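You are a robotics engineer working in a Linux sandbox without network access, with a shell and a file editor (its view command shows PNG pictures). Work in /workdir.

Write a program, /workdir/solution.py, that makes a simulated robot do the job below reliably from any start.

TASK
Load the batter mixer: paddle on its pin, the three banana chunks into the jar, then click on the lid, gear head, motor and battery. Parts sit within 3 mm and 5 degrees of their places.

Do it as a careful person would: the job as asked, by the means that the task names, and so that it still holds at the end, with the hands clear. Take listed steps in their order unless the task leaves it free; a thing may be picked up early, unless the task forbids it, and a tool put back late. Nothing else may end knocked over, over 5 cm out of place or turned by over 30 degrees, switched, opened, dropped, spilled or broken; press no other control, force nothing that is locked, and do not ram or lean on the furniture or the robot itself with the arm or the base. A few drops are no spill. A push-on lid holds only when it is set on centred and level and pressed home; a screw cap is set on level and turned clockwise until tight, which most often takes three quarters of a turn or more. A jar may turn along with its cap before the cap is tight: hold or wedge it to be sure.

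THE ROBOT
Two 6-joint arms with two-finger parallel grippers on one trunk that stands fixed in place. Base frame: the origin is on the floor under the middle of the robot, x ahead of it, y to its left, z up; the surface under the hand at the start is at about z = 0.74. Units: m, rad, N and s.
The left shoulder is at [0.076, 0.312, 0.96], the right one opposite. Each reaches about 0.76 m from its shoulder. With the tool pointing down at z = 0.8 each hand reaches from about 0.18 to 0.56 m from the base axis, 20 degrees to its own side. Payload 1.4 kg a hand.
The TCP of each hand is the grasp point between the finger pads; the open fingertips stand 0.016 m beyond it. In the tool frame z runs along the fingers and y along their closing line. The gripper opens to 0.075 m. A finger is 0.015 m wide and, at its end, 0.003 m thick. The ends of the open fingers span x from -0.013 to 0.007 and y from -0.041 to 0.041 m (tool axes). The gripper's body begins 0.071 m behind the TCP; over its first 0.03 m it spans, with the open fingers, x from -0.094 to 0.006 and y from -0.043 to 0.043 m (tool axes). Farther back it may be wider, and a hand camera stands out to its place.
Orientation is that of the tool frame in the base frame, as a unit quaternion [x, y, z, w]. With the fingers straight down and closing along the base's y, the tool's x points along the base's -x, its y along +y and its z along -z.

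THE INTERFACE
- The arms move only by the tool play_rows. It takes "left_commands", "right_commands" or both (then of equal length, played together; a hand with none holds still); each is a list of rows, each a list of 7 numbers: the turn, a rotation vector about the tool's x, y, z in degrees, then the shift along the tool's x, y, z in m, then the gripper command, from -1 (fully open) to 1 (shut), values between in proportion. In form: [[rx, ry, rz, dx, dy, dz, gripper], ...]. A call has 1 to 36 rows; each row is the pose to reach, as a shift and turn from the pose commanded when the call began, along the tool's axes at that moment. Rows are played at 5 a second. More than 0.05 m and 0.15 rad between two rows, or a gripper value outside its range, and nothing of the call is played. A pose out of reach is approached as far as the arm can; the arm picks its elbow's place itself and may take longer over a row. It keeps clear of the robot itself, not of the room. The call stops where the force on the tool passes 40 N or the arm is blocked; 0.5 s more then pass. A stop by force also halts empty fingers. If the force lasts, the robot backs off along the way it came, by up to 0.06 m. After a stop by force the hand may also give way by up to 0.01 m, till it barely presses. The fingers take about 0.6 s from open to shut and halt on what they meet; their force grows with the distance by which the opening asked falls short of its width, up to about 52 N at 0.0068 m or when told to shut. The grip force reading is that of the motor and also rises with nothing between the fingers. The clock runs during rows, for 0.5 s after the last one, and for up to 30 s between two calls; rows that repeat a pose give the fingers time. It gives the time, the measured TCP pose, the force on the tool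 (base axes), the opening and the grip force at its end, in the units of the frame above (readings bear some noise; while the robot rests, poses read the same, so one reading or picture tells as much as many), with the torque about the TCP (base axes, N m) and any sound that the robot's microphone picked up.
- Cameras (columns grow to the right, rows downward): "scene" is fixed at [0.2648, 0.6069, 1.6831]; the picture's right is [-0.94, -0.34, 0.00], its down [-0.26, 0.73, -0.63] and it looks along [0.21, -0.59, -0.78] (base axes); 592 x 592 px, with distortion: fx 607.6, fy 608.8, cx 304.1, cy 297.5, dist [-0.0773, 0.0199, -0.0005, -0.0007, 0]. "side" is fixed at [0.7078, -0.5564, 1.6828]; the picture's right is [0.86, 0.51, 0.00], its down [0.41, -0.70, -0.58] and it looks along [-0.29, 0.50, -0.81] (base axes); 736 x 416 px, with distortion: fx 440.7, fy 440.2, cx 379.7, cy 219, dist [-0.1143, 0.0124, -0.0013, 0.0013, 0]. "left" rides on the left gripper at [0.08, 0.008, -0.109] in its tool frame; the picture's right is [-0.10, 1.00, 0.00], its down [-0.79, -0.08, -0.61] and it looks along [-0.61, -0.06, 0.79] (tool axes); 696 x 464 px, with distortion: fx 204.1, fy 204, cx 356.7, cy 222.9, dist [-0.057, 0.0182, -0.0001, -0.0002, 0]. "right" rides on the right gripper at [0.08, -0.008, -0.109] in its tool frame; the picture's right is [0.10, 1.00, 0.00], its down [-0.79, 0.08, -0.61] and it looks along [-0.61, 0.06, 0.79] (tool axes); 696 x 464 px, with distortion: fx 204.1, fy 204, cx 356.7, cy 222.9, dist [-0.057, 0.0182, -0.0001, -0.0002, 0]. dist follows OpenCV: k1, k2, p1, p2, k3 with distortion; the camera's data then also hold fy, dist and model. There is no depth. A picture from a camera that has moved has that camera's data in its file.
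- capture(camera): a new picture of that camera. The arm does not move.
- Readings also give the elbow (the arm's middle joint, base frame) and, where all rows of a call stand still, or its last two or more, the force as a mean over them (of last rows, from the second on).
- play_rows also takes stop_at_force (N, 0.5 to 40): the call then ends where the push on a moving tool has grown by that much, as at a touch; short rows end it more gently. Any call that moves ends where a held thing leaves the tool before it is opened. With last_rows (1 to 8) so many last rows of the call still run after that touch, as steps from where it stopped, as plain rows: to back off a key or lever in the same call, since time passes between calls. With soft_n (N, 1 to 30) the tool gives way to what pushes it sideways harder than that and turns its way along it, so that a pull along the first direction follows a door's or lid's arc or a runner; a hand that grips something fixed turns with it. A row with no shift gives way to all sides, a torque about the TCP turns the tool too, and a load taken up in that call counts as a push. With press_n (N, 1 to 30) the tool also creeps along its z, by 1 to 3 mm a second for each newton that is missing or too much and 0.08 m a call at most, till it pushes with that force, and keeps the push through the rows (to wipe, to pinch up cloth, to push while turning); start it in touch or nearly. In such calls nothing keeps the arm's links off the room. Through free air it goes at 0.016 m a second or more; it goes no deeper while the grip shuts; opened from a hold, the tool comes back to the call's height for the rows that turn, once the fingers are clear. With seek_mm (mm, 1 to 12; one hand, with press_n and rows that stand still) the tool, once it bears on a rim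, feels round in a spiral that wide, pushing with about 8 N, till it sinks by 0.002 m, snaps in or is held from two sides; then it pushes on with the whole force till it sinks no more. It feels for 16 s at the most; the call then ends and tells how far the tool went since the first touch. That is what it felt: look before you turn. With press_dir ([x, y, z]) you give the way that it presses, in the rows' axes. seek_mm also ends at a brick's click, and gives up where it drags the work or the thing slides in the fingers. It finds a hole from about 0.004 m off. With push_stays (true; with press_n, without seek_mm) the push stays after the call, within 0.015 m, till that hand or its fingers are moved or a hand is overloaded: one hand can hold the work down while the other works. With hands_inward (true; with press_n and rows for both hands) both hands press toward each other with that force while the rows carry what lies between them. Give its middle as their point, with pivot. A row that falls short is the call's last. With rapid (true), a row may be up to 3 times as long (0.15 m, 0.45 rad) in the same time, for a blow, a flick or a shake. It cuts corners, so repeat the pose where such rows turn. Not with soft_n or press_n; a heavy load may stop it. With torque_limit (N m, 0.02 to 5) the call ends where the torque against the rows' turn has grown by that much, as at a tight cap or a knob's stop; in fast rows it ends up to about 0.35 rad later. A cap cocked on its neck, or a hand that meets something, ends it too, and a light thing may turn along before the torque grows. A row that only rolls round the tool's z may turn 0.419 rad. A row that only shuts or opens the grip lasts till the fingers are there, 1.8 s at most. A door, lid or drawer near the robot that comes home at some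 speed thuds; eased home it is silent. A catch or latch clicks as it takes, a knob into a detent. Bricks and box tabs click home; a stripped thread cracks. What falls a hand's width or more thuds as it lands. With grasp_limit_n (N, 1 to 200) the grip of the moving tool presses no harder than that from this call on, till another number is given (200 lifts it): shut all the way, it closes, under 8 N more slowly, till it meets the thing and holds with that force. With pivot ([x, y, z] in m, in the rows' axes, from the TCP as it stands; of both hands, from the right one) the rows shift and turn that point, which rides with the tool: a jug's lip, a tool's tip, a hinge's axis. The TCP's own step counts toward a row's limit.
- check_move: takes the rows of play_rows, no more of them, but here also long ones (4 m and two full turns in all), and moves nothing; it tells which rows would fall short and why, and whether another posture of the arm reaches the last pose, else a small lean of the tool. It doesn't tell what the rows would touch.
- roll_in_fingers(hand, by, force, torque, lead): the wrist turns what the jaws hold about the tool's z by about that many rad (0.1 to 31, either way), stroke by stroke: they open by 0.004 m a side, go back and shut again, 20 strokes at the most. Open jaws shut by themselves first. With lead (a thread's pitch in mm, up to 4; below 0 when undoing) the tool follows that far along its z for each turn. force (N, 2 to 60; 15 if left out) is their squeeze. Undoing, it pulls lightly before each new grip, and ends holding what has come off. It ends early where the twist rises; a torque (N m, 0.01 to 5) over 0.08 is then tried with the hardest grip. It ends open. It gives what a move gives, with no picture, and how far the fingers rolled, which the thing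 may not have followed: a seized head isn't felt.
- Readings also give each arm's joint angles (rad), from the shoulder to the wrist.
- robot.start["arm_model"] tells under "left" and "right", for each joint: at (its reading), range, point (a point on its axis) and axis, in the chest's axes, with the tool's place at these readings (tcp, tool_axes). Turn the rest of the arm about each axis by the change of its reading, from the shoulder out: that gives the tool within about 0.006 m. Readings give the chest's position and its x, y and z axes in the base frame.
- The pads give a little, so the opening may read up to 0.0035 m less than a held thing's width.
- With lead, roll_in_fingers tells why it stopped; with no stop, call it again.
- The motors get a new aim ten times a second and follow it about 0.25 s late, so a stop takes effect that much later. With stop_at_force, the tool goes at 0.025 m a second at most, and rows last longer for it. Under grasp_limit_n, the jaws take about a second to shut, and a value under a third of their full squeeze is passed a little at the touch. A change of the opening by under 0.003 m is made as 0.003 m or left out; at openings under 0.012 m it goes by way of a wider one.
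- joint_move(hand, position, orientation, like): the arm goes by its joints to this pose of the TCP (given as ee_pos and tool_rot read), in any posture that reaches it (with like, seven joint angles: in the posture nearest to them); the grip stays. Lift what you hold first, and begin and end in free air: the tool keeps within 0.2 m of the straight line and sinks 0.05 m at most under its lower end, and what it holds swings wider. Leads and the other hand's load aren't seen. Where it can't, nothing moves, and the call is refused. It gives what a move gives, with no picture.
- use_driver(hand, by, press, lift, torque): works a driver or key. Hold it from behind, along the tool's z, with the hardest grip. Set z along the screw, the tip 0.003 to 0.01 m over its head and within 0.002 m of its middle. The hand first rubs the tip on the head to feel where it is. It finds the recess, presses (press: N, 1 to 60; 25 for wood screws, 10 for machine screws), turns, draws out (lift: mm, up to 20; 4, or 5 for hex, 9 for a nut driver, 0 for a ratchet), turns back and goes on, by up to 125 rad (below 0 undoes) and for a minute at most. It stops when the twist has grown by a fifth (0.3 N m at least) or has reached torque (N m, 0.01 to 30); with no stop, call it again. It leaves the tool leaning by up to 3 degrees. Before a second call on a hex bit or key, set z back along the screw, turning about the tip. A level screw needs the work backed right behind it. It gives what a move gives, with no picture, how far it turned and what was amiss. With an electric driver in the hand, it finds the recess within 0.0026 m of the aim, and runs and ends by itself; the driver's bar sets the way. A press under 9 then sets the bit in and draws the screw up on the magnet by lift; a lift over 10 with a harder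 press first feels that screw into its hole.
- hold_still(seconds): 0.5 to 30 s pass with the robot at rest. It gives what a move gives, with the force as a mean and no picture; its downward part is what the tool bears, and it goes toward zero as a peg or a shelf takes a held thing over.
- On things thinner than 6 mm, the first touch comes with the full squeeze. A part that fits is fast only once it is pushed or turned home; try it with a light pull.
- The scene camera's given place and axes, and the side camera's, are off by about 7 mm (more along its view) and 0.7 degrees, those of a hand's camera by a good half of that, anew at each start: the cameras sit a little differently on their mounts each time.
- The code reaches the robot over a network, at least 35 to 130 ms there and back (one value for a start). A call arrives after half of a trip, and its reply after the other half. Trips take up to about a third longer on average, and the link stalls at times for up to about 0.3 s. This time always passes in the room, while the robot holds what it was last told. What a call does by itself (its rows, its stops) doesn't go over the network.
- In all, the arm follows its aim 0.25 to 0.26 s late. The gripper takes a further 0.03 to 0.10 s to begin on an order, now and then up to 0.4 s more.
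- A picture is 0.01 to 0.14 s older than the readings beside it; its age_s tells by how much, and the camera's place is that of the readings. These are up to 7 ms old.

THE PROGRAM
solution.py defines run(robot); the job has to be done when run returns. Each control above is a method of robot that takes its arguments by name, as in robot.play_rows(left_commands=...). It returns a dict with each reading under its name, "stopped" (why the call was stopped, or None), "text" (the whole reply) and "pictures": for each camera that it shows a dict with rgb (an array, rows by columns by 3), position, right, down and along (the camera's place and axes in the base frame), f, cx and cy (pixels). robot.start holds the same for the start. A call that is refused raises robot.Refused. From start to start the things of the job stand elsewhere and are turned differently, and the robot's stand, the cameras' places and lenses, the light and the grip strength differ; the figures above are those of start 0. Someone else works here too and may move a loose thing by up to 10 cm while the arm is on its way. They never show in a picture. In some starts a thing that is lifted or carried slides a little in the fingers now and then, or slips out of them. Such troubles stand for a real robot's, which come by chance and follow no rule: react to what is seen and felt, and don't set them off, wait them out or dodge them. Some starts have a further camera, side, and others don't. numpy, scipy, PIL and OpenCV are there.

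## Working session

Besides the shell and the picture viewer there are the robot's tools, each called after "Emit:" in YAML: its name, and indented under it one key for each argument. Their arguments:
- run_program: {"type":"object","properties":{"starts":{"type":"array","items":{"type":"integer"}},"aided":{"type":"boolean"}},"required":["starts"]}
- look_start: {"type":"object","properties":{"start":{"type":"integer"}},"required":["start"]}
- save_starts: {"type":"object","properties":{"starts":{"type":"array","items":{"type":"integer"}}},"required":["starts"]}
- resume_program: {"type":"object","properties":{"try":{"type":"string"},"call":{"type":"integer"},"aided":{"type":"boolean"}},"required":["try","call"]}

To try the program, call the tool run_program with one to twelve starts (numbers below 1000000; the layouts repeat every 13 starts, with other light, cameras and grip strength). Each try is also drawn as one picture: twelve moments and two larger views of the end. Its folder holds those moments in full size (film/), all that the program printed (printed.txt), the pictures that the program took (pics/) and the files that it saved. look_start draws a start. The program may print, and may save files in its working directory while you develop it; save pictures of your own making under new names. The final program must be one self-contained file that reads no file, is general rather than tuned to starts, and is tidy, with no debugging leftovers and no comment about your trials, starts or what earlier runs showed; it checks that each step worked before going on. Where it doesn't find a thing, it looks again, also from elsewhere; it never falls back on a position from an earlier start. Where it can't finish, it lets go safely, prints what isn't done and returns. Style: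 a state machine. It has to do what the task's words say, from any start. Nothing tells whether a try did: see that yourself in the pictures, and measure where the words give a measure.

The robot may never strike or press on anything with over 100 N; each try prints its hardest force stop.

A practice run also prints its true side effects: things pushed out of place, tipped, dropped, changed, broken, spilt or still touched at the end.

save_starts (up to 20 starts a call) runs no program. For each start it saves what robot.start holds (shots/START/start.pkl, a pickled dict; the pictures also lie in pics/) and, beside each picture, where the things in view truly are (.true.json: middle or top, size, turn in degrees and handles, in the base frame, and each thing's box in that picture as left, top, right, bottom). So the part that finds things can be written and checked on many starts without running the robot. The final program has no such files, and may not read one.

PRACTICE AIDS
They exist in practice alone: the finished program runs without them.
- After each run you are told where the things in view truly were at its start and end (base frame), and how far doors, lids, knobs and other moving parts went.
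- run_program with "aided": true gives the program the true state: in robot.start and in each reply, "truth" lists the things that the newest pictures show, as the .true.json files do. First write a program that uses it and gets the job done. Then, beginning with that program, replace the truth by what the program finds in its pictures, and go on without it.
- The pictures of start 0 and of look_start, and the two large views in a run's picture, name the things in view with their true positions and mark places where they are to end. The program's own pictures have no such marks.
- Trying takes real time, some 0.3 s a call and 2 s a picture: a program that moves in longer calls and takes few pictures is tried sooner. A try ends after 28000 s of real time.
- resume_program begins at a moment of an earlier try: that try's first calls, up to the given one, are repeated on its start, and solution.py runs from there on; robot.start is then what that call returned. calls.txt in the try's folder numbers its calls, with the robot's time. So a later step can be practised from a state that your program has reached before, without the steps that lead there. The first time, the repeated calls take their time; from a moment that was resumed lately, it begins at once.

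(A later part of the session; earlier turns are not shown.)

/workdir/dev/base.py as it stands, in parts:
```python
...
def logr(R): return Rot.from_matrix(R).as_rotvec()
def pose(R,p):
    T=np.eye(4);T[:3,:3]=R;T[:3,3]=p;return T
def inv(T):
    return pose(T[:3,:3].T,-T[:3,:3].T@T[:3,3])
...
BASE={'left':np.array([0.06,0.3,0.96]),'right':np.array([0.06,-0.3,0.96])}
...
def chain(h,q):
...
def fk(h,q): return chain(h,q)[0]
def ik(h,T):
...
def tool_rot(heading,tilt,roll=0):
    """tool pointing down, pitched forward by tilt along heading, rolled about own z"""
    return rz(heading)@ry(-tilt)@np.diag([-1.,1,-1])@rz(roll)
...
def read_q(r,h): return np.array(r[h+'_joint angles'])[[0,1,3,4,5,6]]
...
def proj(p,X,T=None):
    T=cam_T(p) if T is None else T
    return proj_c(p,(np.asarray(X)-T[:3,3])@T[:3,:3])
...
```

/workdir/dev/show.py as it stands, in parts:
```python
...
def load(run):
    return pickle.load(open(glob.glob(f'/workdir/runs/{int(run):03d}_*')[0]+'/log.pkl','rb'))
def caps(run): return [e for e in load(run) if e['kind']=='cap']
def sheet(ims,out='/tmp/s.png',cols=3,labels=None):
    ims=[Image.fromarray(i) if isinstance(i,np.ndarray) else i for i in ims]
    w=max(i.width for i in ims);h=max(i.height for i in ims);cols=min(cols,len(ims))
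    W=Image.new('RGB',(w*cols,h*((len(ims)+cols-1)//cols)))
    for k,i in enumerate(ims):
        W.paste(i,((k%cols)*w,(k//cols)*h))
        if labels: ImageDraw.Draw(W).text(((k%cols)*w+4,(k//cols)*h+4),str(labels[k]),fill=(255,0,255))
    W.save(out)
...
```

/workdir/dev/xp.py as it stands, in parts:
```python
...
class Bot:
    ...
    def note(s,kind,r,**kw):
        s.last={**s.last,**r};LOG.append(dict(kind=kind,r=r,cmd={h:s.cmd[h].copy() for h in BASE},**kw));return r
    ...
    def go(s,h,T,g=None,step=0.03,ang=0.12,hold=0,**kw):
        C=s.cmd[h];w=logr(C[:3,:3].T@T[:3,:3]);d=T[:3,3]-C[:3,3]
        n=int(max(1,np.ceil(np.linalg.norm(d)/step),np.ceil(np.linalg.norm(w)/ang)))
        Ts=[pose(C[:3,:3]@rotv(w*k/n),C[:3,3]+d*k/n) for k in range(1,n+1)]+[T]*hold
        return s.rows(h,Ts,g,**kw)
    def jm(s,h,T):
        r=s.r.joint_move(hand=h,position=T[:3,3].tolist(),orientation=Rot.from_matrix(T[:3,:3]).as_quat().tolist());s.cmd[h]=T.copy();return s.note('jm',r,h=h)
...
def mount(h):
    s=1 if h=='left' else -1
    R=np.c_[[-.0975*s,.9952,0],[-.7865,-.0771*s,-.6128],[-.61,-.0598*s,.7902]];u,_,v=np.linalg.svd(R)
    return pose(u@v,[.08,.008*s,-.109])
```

View /tmp/s.png

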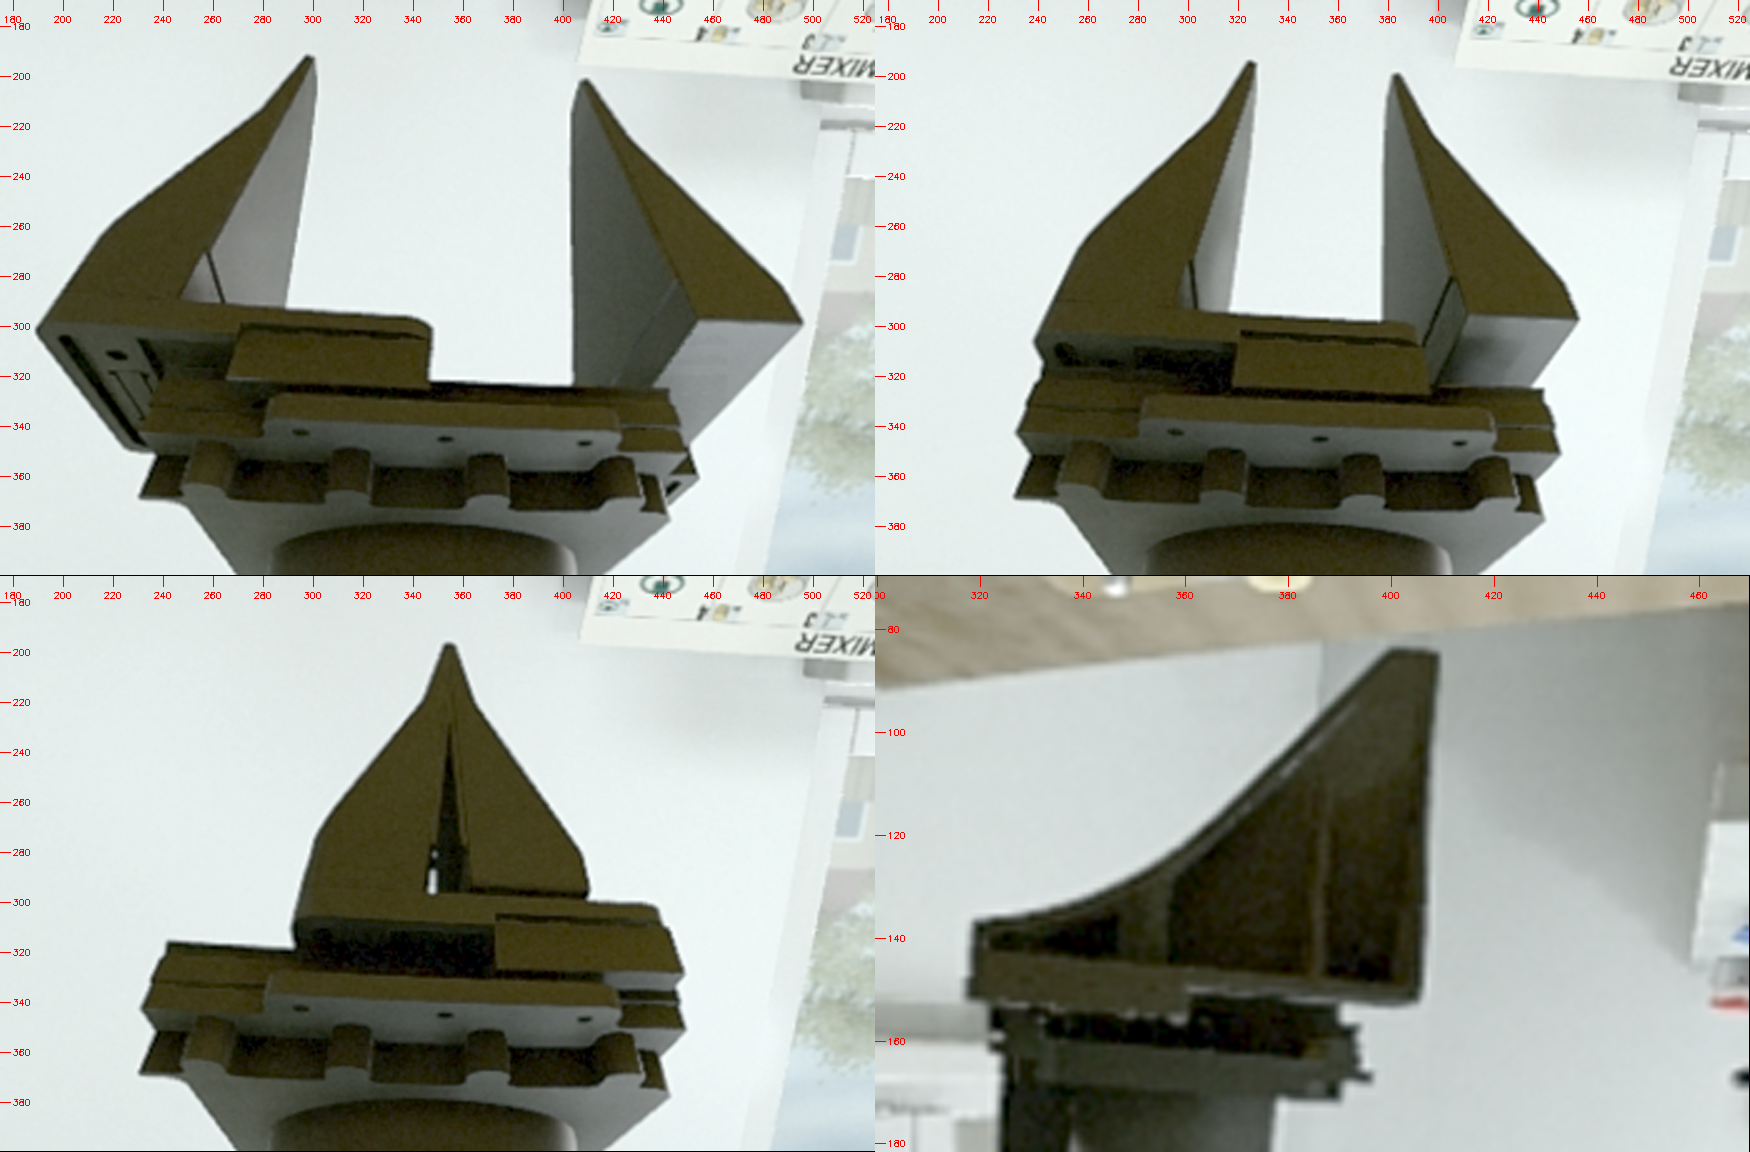

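```bash
cd /workdir/dev; cat > g1.py <<'E'
from cal import *
exec(open('xp.py').read())
np.set_printoptions(precision=1,suppress=True,linewidth=170)
c=caps(5)
res={}
for h,idx in(('left',range(0,6)),('right',range(8,14))):
    M=mount(h);o=M[:3,3];sg=1 if h=='right' else -1
    rows=[]
    for ang in np.radians(np.r_[32.5,33,33.5,34,35,36,37:62:1.5]):
        d=np.array([-np.sin(ang),0,np.cos(ang)]);s=np.arange(-.95,.95,.001);E=[]
        for i in idx:
            pic=c[i]['r']['pictures'][h];w=float(c[i]['tag'].split()[1])
            uv=proj(pic,o+d+s[:,None]*[0,sg,0],M);g=map_coordinates(pic['rgb'].mean(2),uv[:,::-1].T,order=1)
            m=g<120;k=np.nonzero(m[1:]!=m[:-1])[0];e=s[k]+.001*(120-g[k])/(g[k+1]-g[k])
            if len(e)>=4 and not m[0]:
                e=e[:4]
                if e[3]<.9: E.append([w,*e])
        if len(E)<4: continue
        E=np.array(E);row=[np.degrees(ang)]
        for j,side in zip(range(1,5),(-1,-1,1,1)):
            a,b=np.polyfit(side*E[:,0]/2,E[:,j],1);L=1/a;P=o+L*d;row+=[P[0]*1e3,(o[1]*sg+b*L)*1e3,P[2]*1e3]
        rows.append(row)
    print(h);print(np.array(rows));res[h]=np.array(rows)
pickle.dump(res,open('g1.pkl','wb'))
E
python3 g1.py
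```

```text
left
[[      32.5      261.6      206.      -394.1      252.9      193.      -380.3      -52.3     -156.8       98.7      -16.3     -117.8       42.2]
 [      33.      -468.2     -200.9      735.1   -11113.5    -3760.2    17127.5    -4356.5    -1240.3     6722.6      407.7       45.      -613.6]
 [      33.5        1.4       -5.3        9.8       -7.7        0.2       23.5     2087.      -520.6    -3141.2      610.3     -187.9     -910.2]
 [      34.         1.6       -5.4        7.2       -8.7       -0.        22.5       -0.2        0.4        9.9        0.2        5.9        9.3]
 [      35.         1.3       -6.2        3.5      -11.        -0.2       21.         1.         0.3        3.8        1.3        6.4        3.4]
 [      36.         1.2       -7.        -0.6      -12.8       -0.1       18.7        0.9        0.7       -0.1        0.9        7.1       -0.1]
 [      37.         1.3       -8.1       -4.6      -14.2        0.        16.1        1.         0.8       -4.2        0.2        8.        -3.1]
 [      38.5      577.2      458.6     -734.1      522.1      399.6     -664.8     -377.7     -401.7      466.4     -199.4     -227.       242.2]
 [      40.         2.       -12.3      -16.1      -20.2       -0.3       10.4      -11.6        4.5        0.2      -34.5       25.9       27.4]
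 [      41.5        1.8      -14.4      -20.6      -23.4       -0.6        7.9      -13.2        5.1       -3.6      -38.2       29.9       24.6]
 [      43.         1.7      -16.5      -25.1      -26.4       -0.8        5.1      -15.5        5.9       -6.6      -45.2       35.6       25.2]
 [      44.5      184.4       82.3     -215.3      124.8       35.9     -154.6       51.7      -26.8      -80.2       50.2      -20.2      -78.6]
 [      46.    -49994.7   -38428.8    48247.6    -7496.     -5575.      7207.1      184.3       18.2     -209.7    12093.1     2307.6   -11709.9]
 [      47.5   -18812.9   -13994.6    17203.1    -2972.3    -2197.      2687.9      176.4       16.      -197.3     7280.2     1346.     -6706.8]
 [      49.  -1337699.1  -963345.1  1162804.6    -4281.4    -3043.9     3682.3      171.8       15.      -188.8     4283.9      759.8    -3763.4]
 [      50.5      221.2      119.7     -225.4      135.7       50.7     -154.9       21.1      -56.       -60.4       14.6      -47.       -55.1]
 [      52.       228.5      121.8     -225.       137.5       50.7     -153.9       45.5      -41.4      -82.1       52.2      -31.2      -87.3]
 [      53.5      248.2      133.      -233.5      139.8       51.      -153.2       21.3      -54.2      -65.5       23.       -39.9      -66.8]
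 [      55.       264.4      141.6     -238.1      141.8       51.2     -152.3       42.3      -42.7      -82.6       42.8      -33.4      -83. ]
 [      56.5     -593.5     -412.4      336.8      141.5       44.      -149.7       24.5      -45.9      -72.3      290.7     -106.2     -248.5]
 [      58.       317.1      170.8     -257.1      110.7       26.1     -128.2       49.7      -38.1      -90.1       28.3      -23.2      -76.7]
 [      59.5      204.7       98.      -182.5      108.4       25.5     -125.7       43.5      -38.7      -87.5        7.       -18.4      -66. ]
 [      61.       189.4       85.8     -169.6      107.9       25.3     -124.5       42.1      -38.6      -88.       184.       -62.5     -166.7]]
right
[[ 32.5   7.1  -7.1   5.5   0.3  -2.8  16.1   0.1  -2.1  16.4   6.5   2.4   6.4]
 [ 33.    7.1  -7.4   3.2  -1.2  -2.8  16.   -1.3  -2.2  16.2   6.6   2.8   4.1]
 [ 33.5   7.2  -7.8   1.   -2.4  -2.8  15.4  -2.7  -2.3  15.9   6.6   3.2   1.9]
 [ 34.    6.8  -8.2  -0.5  -3.9  -2.9  15.4  -4.3  -2.1  16.    6.6   3.6  -0.2]
 [ 35.    6.9  -8.9  -4.7  -6.1  -2.9  14.   -6.6  -2.   14.7   6.7   4.2  -4.3]
 [ 36.    6.9  -9.5  -8.4  -7.7  -2.9  11.7  -8.   -2.1  12.2   6.7   4.9  -8.2]
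 [ 37.    7.3 -10.3 -12.5  -9.8  -2.9  10.2  -9.6  -2.2   9.9   6.8   5.8 -11.9]
 [ 38.5   7.1 -12.4 -17.3 -12.   -2.9   6.7 -12.4  -2.2   7.1   7.    7.9 -17.3]
 [ 40.    7.1 -14.4 -22.1 -15.   -2.9   4.2 -14.9  -2.1   4.1   6.9   9.9 -21.9]
 [ 41.5   7.2 -16.2 -26.7 -17.5  -3.    1.2 -17.5  -2.1   1.2   7.   11.8 -26.5]
 [ 43.    6.9 -18.1 -30.6 -19.9  -3.1  -1.9 -20.   -1.9  -1.8   7.   13.6 -30.7]
 [ 44.5   7.4 -19.6 -35.1 -22.1  -3.2  -5.1 -22.7  -1.8  -4.5   7.   15.3 -34.7]
 [ 46.    7.4 -21.1 -38.9 -24.9  -3.4  -7.7 -25.2  -1.6  -7.4   7.2  16.8 -38.7]
 [ 47.5   7.1 -22.7 -42.2 -27.8  -3.7 -10.3 -28.2  -1.3  -9.8   7.   18.4 -42.1]
 [ 49.    7.4 -23.9 -45.9 -29.6  -3.7 -13.8 -30.9  -1.1 -12.6   7.   19.9 -45.6]
 [ 50.5   7.  -25.3 -48.8 -32.1  -3.9 -16.6 -33.1  -1.  -15.8   7.1  21.2 -48.9]
 [ 52.    6.4 -26.2 -51.5 -35.4  -4.2 -18.8 -36.1  -0.7 -18.3   7.   22.6 -52. ]
 [ 53.5   5.6 -26.8 -53.9 -37.6  -4.3 -22.  -37.9  -0.8 -21.7   6.9  23.2 -54.9]
 [ 55.    5.7 -26.7 -57.  -40.1  -4.4 -24.9 -40.   -0.7 -25.    6.9  23.2 -57.8]
 [ 56.5   5.5 -26.8 -59.7 -43.1  -4.7 -27.5 -42.   -0.7 -28.2   6.8  23.2 -60.5]]
```

```bash
cd /workdir/dev && cat > e4.py <<'E'
def run(robot):
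    b=Bot(robot);D=np.radians;rng=np.random.default_rng(0)
    for h in BASE: b.jm(h,b.cmd[h])
    band=D([.5,1.3,1.3,1.0,.4,.5]);out=[]
    def both(seq):
        kw={}
        for h in BASE:
            C=b.cmd[h];rows=[]
            for q in seq[h]:
                T=fk(h,q);Dl=inv(C)@T;rows.append([*np.degrees(logr(Dl[:3,:3])).tolist(),*Dl[:3,3].tolist(),-1])
            kw[h+'_commands']=rows;b.cmd[h]=T
        return b.note('rows',robot.play_rows(**kw))
    for mode,(d,z,t) in enumerate([(.55,.92,40),(.55,.92,40),(.42,.9,15),(.55,.92,40)]):
        q0={}
        for h in BASE:
            T=pose(tool_rot(0,D(t)),[d,BASE[h][1]*1.1,z]);b.go(h,T,hold=3);q0[h]=ik(h,T)
        for k in range(50):
            qb={h:read_q(b.last,h) for h in BASE};seq={};st={}
            for h in BASE:
                sg=np.where(rng.random(6)<.5+np.clip((q0[h]-qb[h])/.06,-.45,.45),1,-1)
                st[h]=sg*(band*rng.uniform(.5,1.5,6)+D(rng.uniform(0,.6,6)))*(1.4 if mode==3 else 1)
                if mode in(0,2): seq[h]=[qb[h]+st[h]]*2
                if mode==1: seq[h]=[qb[h]+st[h]*f for f in(.5,.7,.85,1,1)]
                if mode==3: seq[h]=[qb[h]+st[h],qb[h]]
            r=both(seq);qa={h:read_q(r,h) for h in BASE}
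            if mode<3: r2=both({h:[qa[h]] for h in BASE})
            else: r2=r
            for h in BASE: out.append((mode,h,qb[h],st[h],qa[h],read_q(r2,h),r[h+'_force'],r[h+'_moment']))
    pickle.dump(out,open('fr.pkl','wb'))
E
cat base.py xp.py e4.py > ../solution.py
```

```text
(no output)
```

Emit:
run_program:
  starts: [1]

```text
start 1: the program crashed; ended at 335 s after 317 calls; force stops 0; side effects: none; picture: runs/006_start1/film.png
truly, at the start (base frame, m): mixer jar middle [0.54, 0.006, 0.804], turned 0.0 degrees; mixing paddle middle [0.492, 0.187, 0.8], turned -16.0 degrees; banana chunk middle [0.494, 0.343, 0.772], turned -91.0 degrees; banana chunk middle [0.488, 0.285, 0.772], turned -41.0 degrees; banana chunk middle [0.543, 0.309, 0.772], turned 9.0 degrees; splash lid middle [0.46, -0.296, 0.771], turned -91.0 degrees; gear head middle [0.49, -0.434, 0.776], turned 25.0 degrees; motor unit middle [0.592, -0.184, 0.777], turned 142.0 degrees; battery pack middle [0.591, -0.367, 0.772], turned 159.0 degrees; banana saucer middle [0.509, 0.312, 0.76], turned -91.0 degrees
truly, at the end (base frame, m): mixer jar middle [0.54, 0.006, 0.804], turned 0.0 degrees; mixing paddle middle [0.492, 0.187, 0.8], turned -16.0 degrees; banana chunk middle [0.494, 0.343, 0.772], turned -91.0 degrees; banana chunk middle [0.488, 0.285, 0.772], turned -41.0 degrees; banana chunk middle [0.543, 0.309, 0.772], turned 9.0 degrees; splash lid middle [0.46, -0.296, 0.771], turned -91.0 degrees; gear head middle [0.49, -0.434, 0.776], turned 25.0 degrees; motor unit middle [0.592, -0.184, 0.777], turned 142.0 degrees; battery pack middle [0.591, -0.367, 0.772], turned 159.0 degrees; banana saucer middle [0.509, 0.312, 0.76], turned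 -91.0 degrees; mixer board middle [0.519, -0.013, 0.762], turned -91.0 degrees; mixer leaflet middle [0.769, 0.032, 0.873], turned -90.0 degrees
Traceback (most recent call last):
  File "solution.py", line 131, in run
    r=both(seq);qa={h:read_q(r,h) for h in BASE}
  File "solution.py", line 118, in both
    return b.note('rows',robot.play_rows(**kw))
                         ~~~~~~~~~~~~~~~^^^^^^
Refused: row 1 steps farther than a row can; nothing moved
```

```bash
cd /workdir/dev; python3 -c "import matplotlib; print(matplotlib.__version__)"; cat > plot.py <<'E'
import numpy as np,cv2
COL=[(220,0,0),(0,140,0),(0,0,230),(200,140,0),(150,0,150),(0,150,150),(0,0,0),(120,120,120)]
def scatter(series,title='',xl=None,yl=None,size=(300,260),line=False):
    W,H=size;im=np.full((H,W,3),255,np.uint8)
    ax=np.concatenate([np.ravel(s[0]) for s in series]);ay=np.concatenate([np.ravel(s[1]) for s in series])
    xl=xl or (ax.min()-1e-9,ax.max()+1e-9);yl=yl or (ay.min()-1e-9,ay.max()+1e-9)
    fx=lambda x:int(34+(x-xl[0])/(xl[1]-xl[0])*(W-42));fy=lambda y:int(H-18-(y-yl[0])/(yl[1]-yl[0])*(H-36))
    def ticks(a,b):
        s=10**np.floor(np.log10((b-a)/4));s*=[1,2,5,10][int(np.searchsorted([1.5,3,7],(b-a)/4/s))];return np.arange(np.ceil(a/s)*s,b,s)
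    for t in ticks(*xl): cv2.line(im,(fx(t),16),(fx(t),H-18),(220,)*3);cv2.putText(im,f'{t:.3g}' if abs(t)>1e-9 else '0',(fx(t)-8,H-5),0,.33,(0,0,0))
    for t in ticks(*yl): cv2.line(im,(34,fy(t)),(W-8,fy(t)),(220,)*3);cv2.putText(im,f'{t:.3g}' if abs(t)>1e-9 else '0',(1,fy(t)+3),0,.33,(0,0,0))
    for k,s in enumerate(series):
        P=[(fx(x),fy(y)) for x,y in zip(*s[:2])]
        for p in P: cv2.circle(im,p,2,COL[k%8],-1)
        if line: cv2.polylines(im,[np.array(P)],False,COL[k%8])
    cv2.putText(im,title,(40,12),0,.4,(0,0,0));return im
E
python3 - <<'E'
from plot import *;from show import *;from base import *
o=pickle.load(open(glob.glob('/workdir/runs/006*')[0]+'/fr.pkl','rb'));ims=[]
for mode in range(4):
  for j in range(6):
    S=[]
    for h in('left','right'):
        d=[e for e in o if e[0]==mode and e[1]==h]
        S.append((np.degrees([e[3][j] for e in d]),np.degrees([e[5][j]-e[2][j] for e in d])))
    ims.append(scatter(S,f'mode {mode} j{j+1}',size=(290,240)))
sheet(ims,cols=6)
tau=[];er=[]
for e in o:
    if e[0]==3: continue
    T,p,a=chain(e[1],e[4]);tau.append([a[j]@(np.cross(T[:3,3]-p[j],e[6])+e[7]) for j in range(6)]);er.append(e[4]-e[2]-e[3])
tau=np.array(tau);er=np.array(er)
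for j in range(6): f=np.polyfit(er[:,j],tau[:,j],1);print(j,f,np.std(tau[:,j]-np.polyval(f,er[:,j])))
print(np.degrees(np.std([e[5]-e[4] for e in o if e[0]<3],0)))
E
```

```text
Traceback (most recent call last):
  File "<string>", line 1, in <module>
    import matplotlib; print(matplotlib.__version__)
    ^^^^^^^^^^^^^^^^^
ModuleNotFoundError: No module named 'matplotlib'
Traceback (most recent call last):
  File "<stdin>", line 2, in <module>
FileNotFoundError: [Errno 2] No such file or directory: '/workdir/runs/006_start1/fr.pkl'
```

View /tmp/s.png

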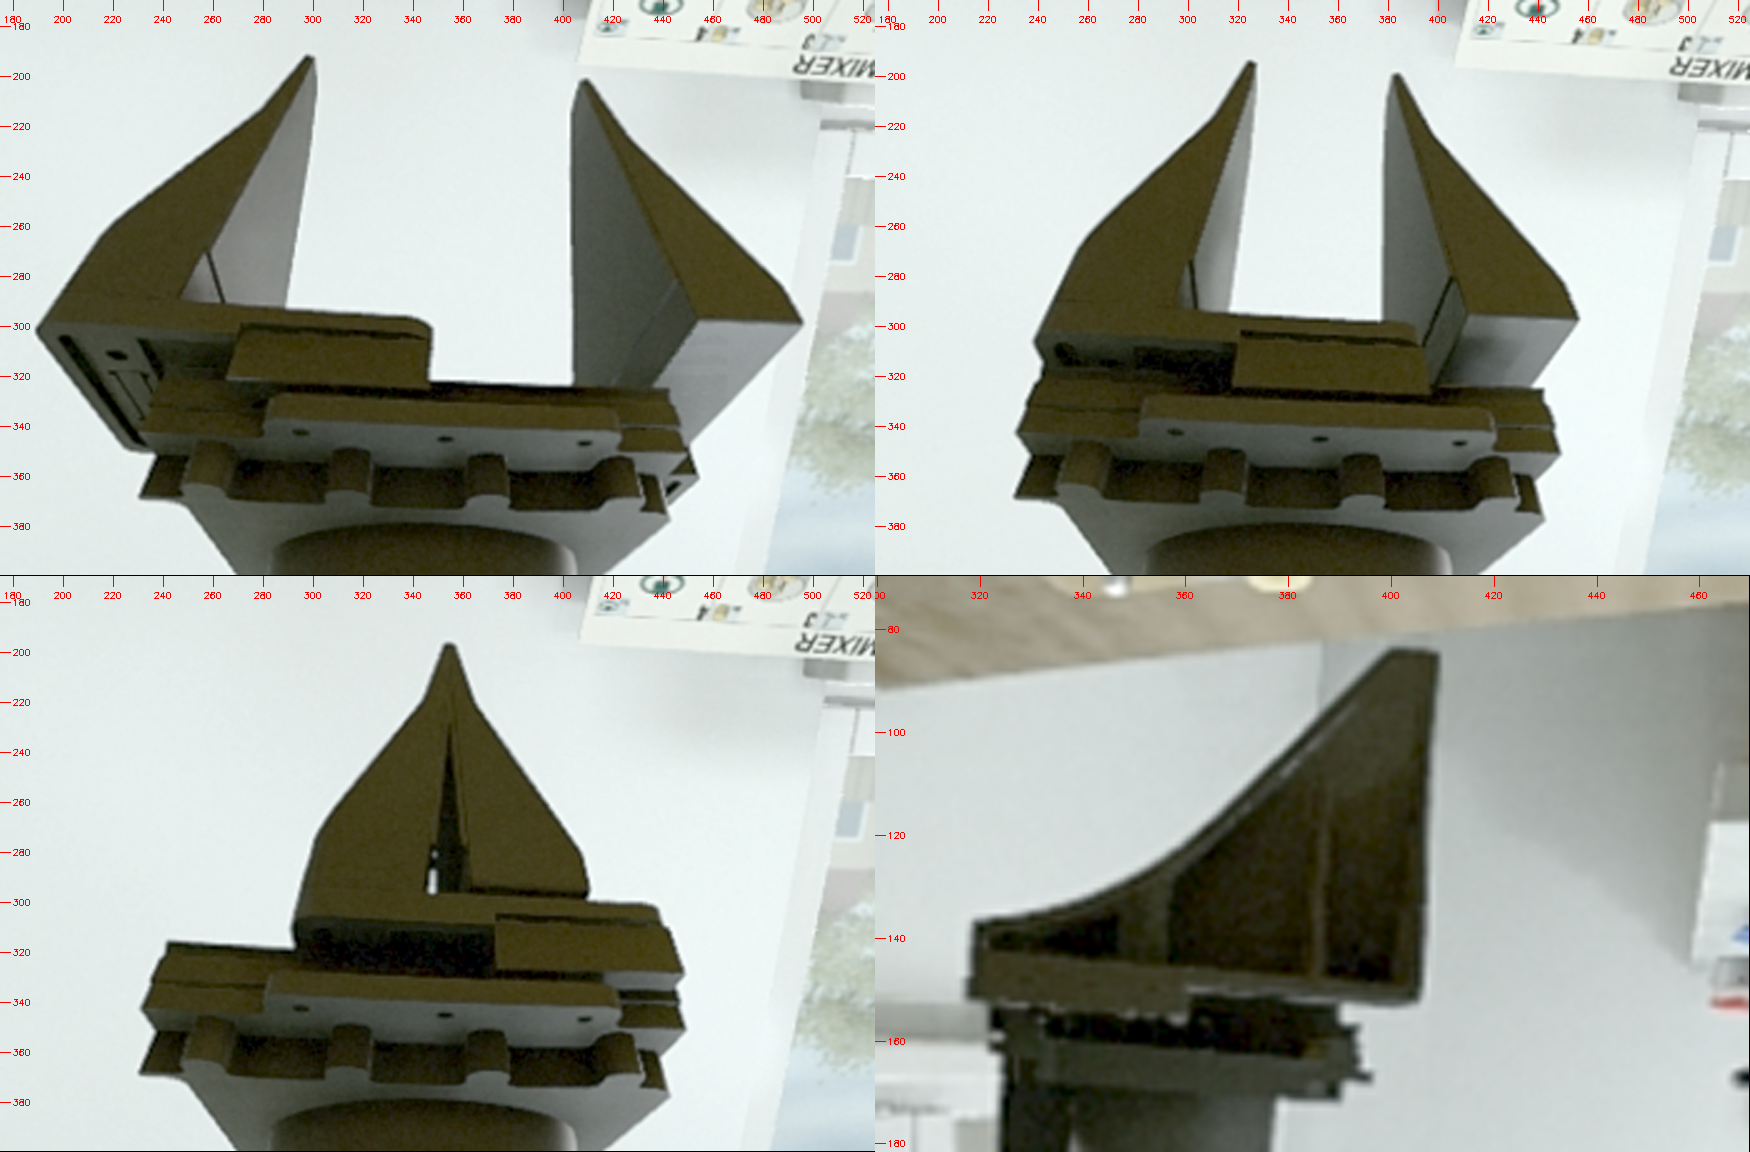

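```bash
cd /workdir/dev && sed -i 's/\*(1.4 if mode==3 else 1)/*(1.2 if mode==3 else 1)/; s/if mode==3: seq\[h\]=\[qb\[h\]+st\[h\],qb\[h\]\]/if mode==3: seq[h]=[qb[h]+st[h]*.5,qb[h]+st[h],qb[h]+st[h]*.5,qb[h]]/; s/if mode in(0,2): seq\[h\]=\[qb\[h\]+st\[h\]\]\*2/if mode in(0,2): seq[h]=[qb[h]+st[h]*.5,qb[h]+st[h],qb[h]+st[h]]/; s/range(50)/range(40)/' e4.py && sed -i "s/^    pickle.dump(out,open('fr.pkl','wb'))/        pickle.dump(out,open('fr.pkl','wb'))/" e4.py && cat base.py xp.py e4.py > ../solution.py
```

```text
(no output)
```

Emit:
run_program:
  starts: [1]
  aided: true

```text
start 1: the program ran to its end; ended at 341 s after 290 calls; force stops 0; side effects: none; picture: runs/007_start1/film.png
truly, at the start (base frame, m): mixer jar middle [0.54, 0.006, 0.804], turned 0.0 degrees; mixing paddle middle [0.492, 0.187, 0.8], turned -16.0 degrees; banana chunk middle [0.494, 0.343, 0.772], turned -91.0 degrees; banana chunk middle [0.488, 0.285, 0.772], turned -41.0 degrees; banana chunk middle [0.543, 0.309, 0.772], turned 9.0 degrees; splash lid middle [0.46, -0.296, 0.771], turned -91.0 degrees; gear head middle [0.49, -0.434, 0.776], turned 25.0 degrees; motor unit middle [0.592, -0.184, 0.777], turned 142.0 degrees; battery pack middle [0.591, -0.367, 0.772], turned 159.0 degrees; banana saucer middle [0.509, 0.312, 0.76], turned -91.0 degrees
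truly, at the end (base frame, m): mixer jar middle [0.54, 0.006, 0.804], turned 0.0 degrees; mixing paddle middle [0.492, 0.187, 0.8], turned -16.0 degrees; banana chunk middle [0.494, 0.343, 0.772], turned -91.0 degrees; banana chunk middle [0.488, 0.285, 0.772], turned -41.0 degrees; banana chunk middle [0.543, 0.309, 0.772], turned 9.0 degrees; splash lid middle [0.46, -0.296, 0.771], turned -91.0 degrees; gear head middle [0.49, -0.434, 0.776], turned 25.0 degrees; motor unit middle [0.592, -0.184, 0.777], turned 142.0 degrees; battery pack middle [0.591, -0.367, 0.772], turned 159.0 degrees; banana saucer middle [0.509, 0.312, 0.76], turned -91.0 degrees; mixer board middle [0.519, -0.013, 0.762], turned -91.0 degrees; mixer leaflet middle [0.769, 0.032, 0.873], turned -90.0 degrees
```

```bash
cd /workdir/dev; python3 - <<'E'
from plot import *;from show import *;from base import *
o=pickle.load(open(glob.glob('/workdir/runs/007*')[0]+'/fr.pkl','rb'));ims=[]
for mode in range(4):
  for j in range(6):
    S=[]
    for h in('left','right'):
        d=[e for e in o if e[0]==mode and e[1]==h]
        S.append((np.degrees([e[3][j] for e in d]),np.degrees([e[5][j]-e[2][j] for e in d])))
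    ims.append(scatter(S,f'mode {mode} j{j+1}',size=(290,240)))
sheet(ims,cols=6)
tau=[];er=[]
for e in o:
    if e[0]==3: continue
    T,p,a=chain(e[1],e[4]);tau.append([a[j]@(np.cross(T[:3,3]-p[j],e[6])+e[7]) for j in range(6)]);er.append(e[4]-e[2]-e[3])
tau=np.array(tau);er=np.array(er)
for j in range(6): f=np.polyfit(er[:,j],tau[:,j],1);print(j,f,np.std(tau[:,j]-np.polyval(f,er[:,j])))
print(np.degrees(np.std([e[5]-e[4] for e in o if e[0]<3],0)))
E
```

```text
0 [43.03467969  0.05047148] 0.25867273920392536
1 [10.23427365  0.28186916] 0.8645159143482661
2 [84.48016666 -0.10352949] 0.663552711456056
3 [1.53390921 0.0176934 ] 1.028961375788215
4 [1.88025876 0.0216877 ] 0.1445819277056451
5 [5.07368709e+00 1.00697394e-03] 0.048774419087799385
[0.09301347 0.07546022 0.07088021 0.09909869 0.07104406 0.06581225]
```

View /tmp/s.png

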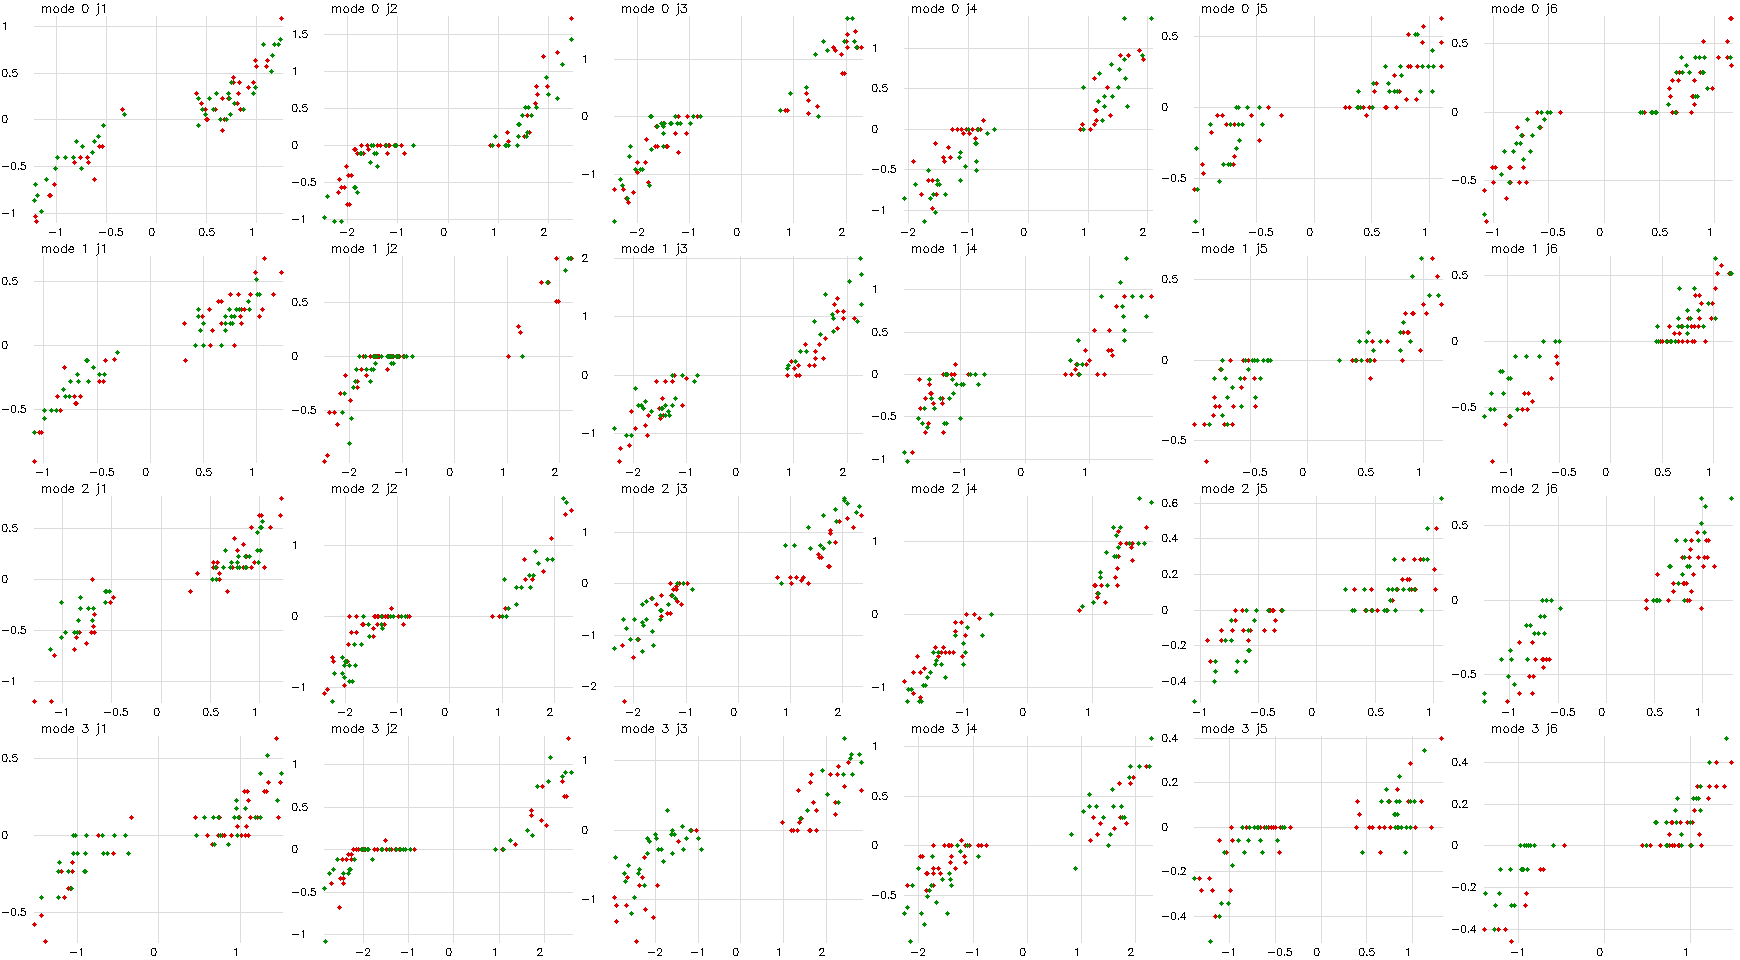

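```bash
cd /workdir/dev; python3 - <<'E'
from plot import *;from show import *;from base import *
np.set_printoptions(precision=2,suppress=True,linewidth=170)
o=pickle.load(open(glob.glob('/workdir/runs/007*')[0]+'/fr.pkl','rb'));ims=[]
for h in('left','right'):
  d=[e for e in o if e[0]<3 and e[1]==h]
  for j in range(6):
    k=[i for i,e in enumerate(d) if abs(e[4][j]-e[2][j])>.0025]
    up=[i for i in k if d[i][3][j]>0];dn=[i for i in k if d[i][3][j]<0]
    f=lambda I:(I,np.degrees([abs(d[i][4][j]-d[i][2][j]-d[i][3][j]) for i in I]))
    ims.append(scatter([f(up),f(dn)],f'{h} j{j+1} lag vs time',size=(290,240)))
d=[e for e in o if e[0]==0 and e[1]=='right']
X=np.array([np.r_[np.degrees(e[4]-e[2]-e[3]),1] for e in d]);Y=np.array([np.r_[e[6],e[7]] for e in d])
B=np.linalg.lstsq(X,Y,rcond=None)[0];print(B.T,(Y-X@B).std(0))
T,p,a=chain('right',d[0][4]);J=np.array([np.r_[np.cross(a[j],T[:3,3]-p[j]),a[j]] for j in range(6)]).T
print(np.linalg.inv(J.T)@np.diag([80,80,80,10,10,10])*np.pi/180)
for j in range(6):
    k=[e for e in o if e[0]<3 and abs(e[4][j]-e[2][j])>.0025]
    ims.append(scatter([(np.degrees([abs(e[4][j]-e[2][j]) for e in k if e[3][j]*s>0]),np.degrees([abs(e[4][j]-e[2][j]-e[3][j]) for e in k if e[3][j]*s>0])) for s in(1,-1)],f'j{j+1} lag vs move',size=(290,240)))
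sheet(ims,cols=6)
E
```

```text
[[ 0.87  2.33 -3.31 -0.14  0.76  0.08  0.78]
 [ 1.65 -0.12  0.3  -0.13 -0.03  0.45 -0.02]
 [ 0.56 -0.89 -1.66  0.21  0.04 -0.39  0.13]
 [-0.    0.   -0.    0.01 -0.06  0.05  0.  ]
 [-0.   -0.01 -0.01  0.08  0.01 -0.02  0.02]
 [ 0.    0.    0.    0.   -0.05 -0.07 -0.01]] [1.33 0.67 0.58 0.02 0.03 0.03]
[[ 0.23  5.04 -7.17  0.27  0.02  0.02]
 [ 3.44 -0.37  0.56 -0.05  0.25  0.35]
 [-0.   -1.63 -3.49  0.64 -0.   -0.  ]
 [-0.55  0.07 -0.1   0.01 -0.18  0.05]
 [ 0.04  0.93 -1.95  0.3   0.01 -0.  ]
 [-0.22  0.05 -0.09  0.01 -0.12 -0.16]]
```

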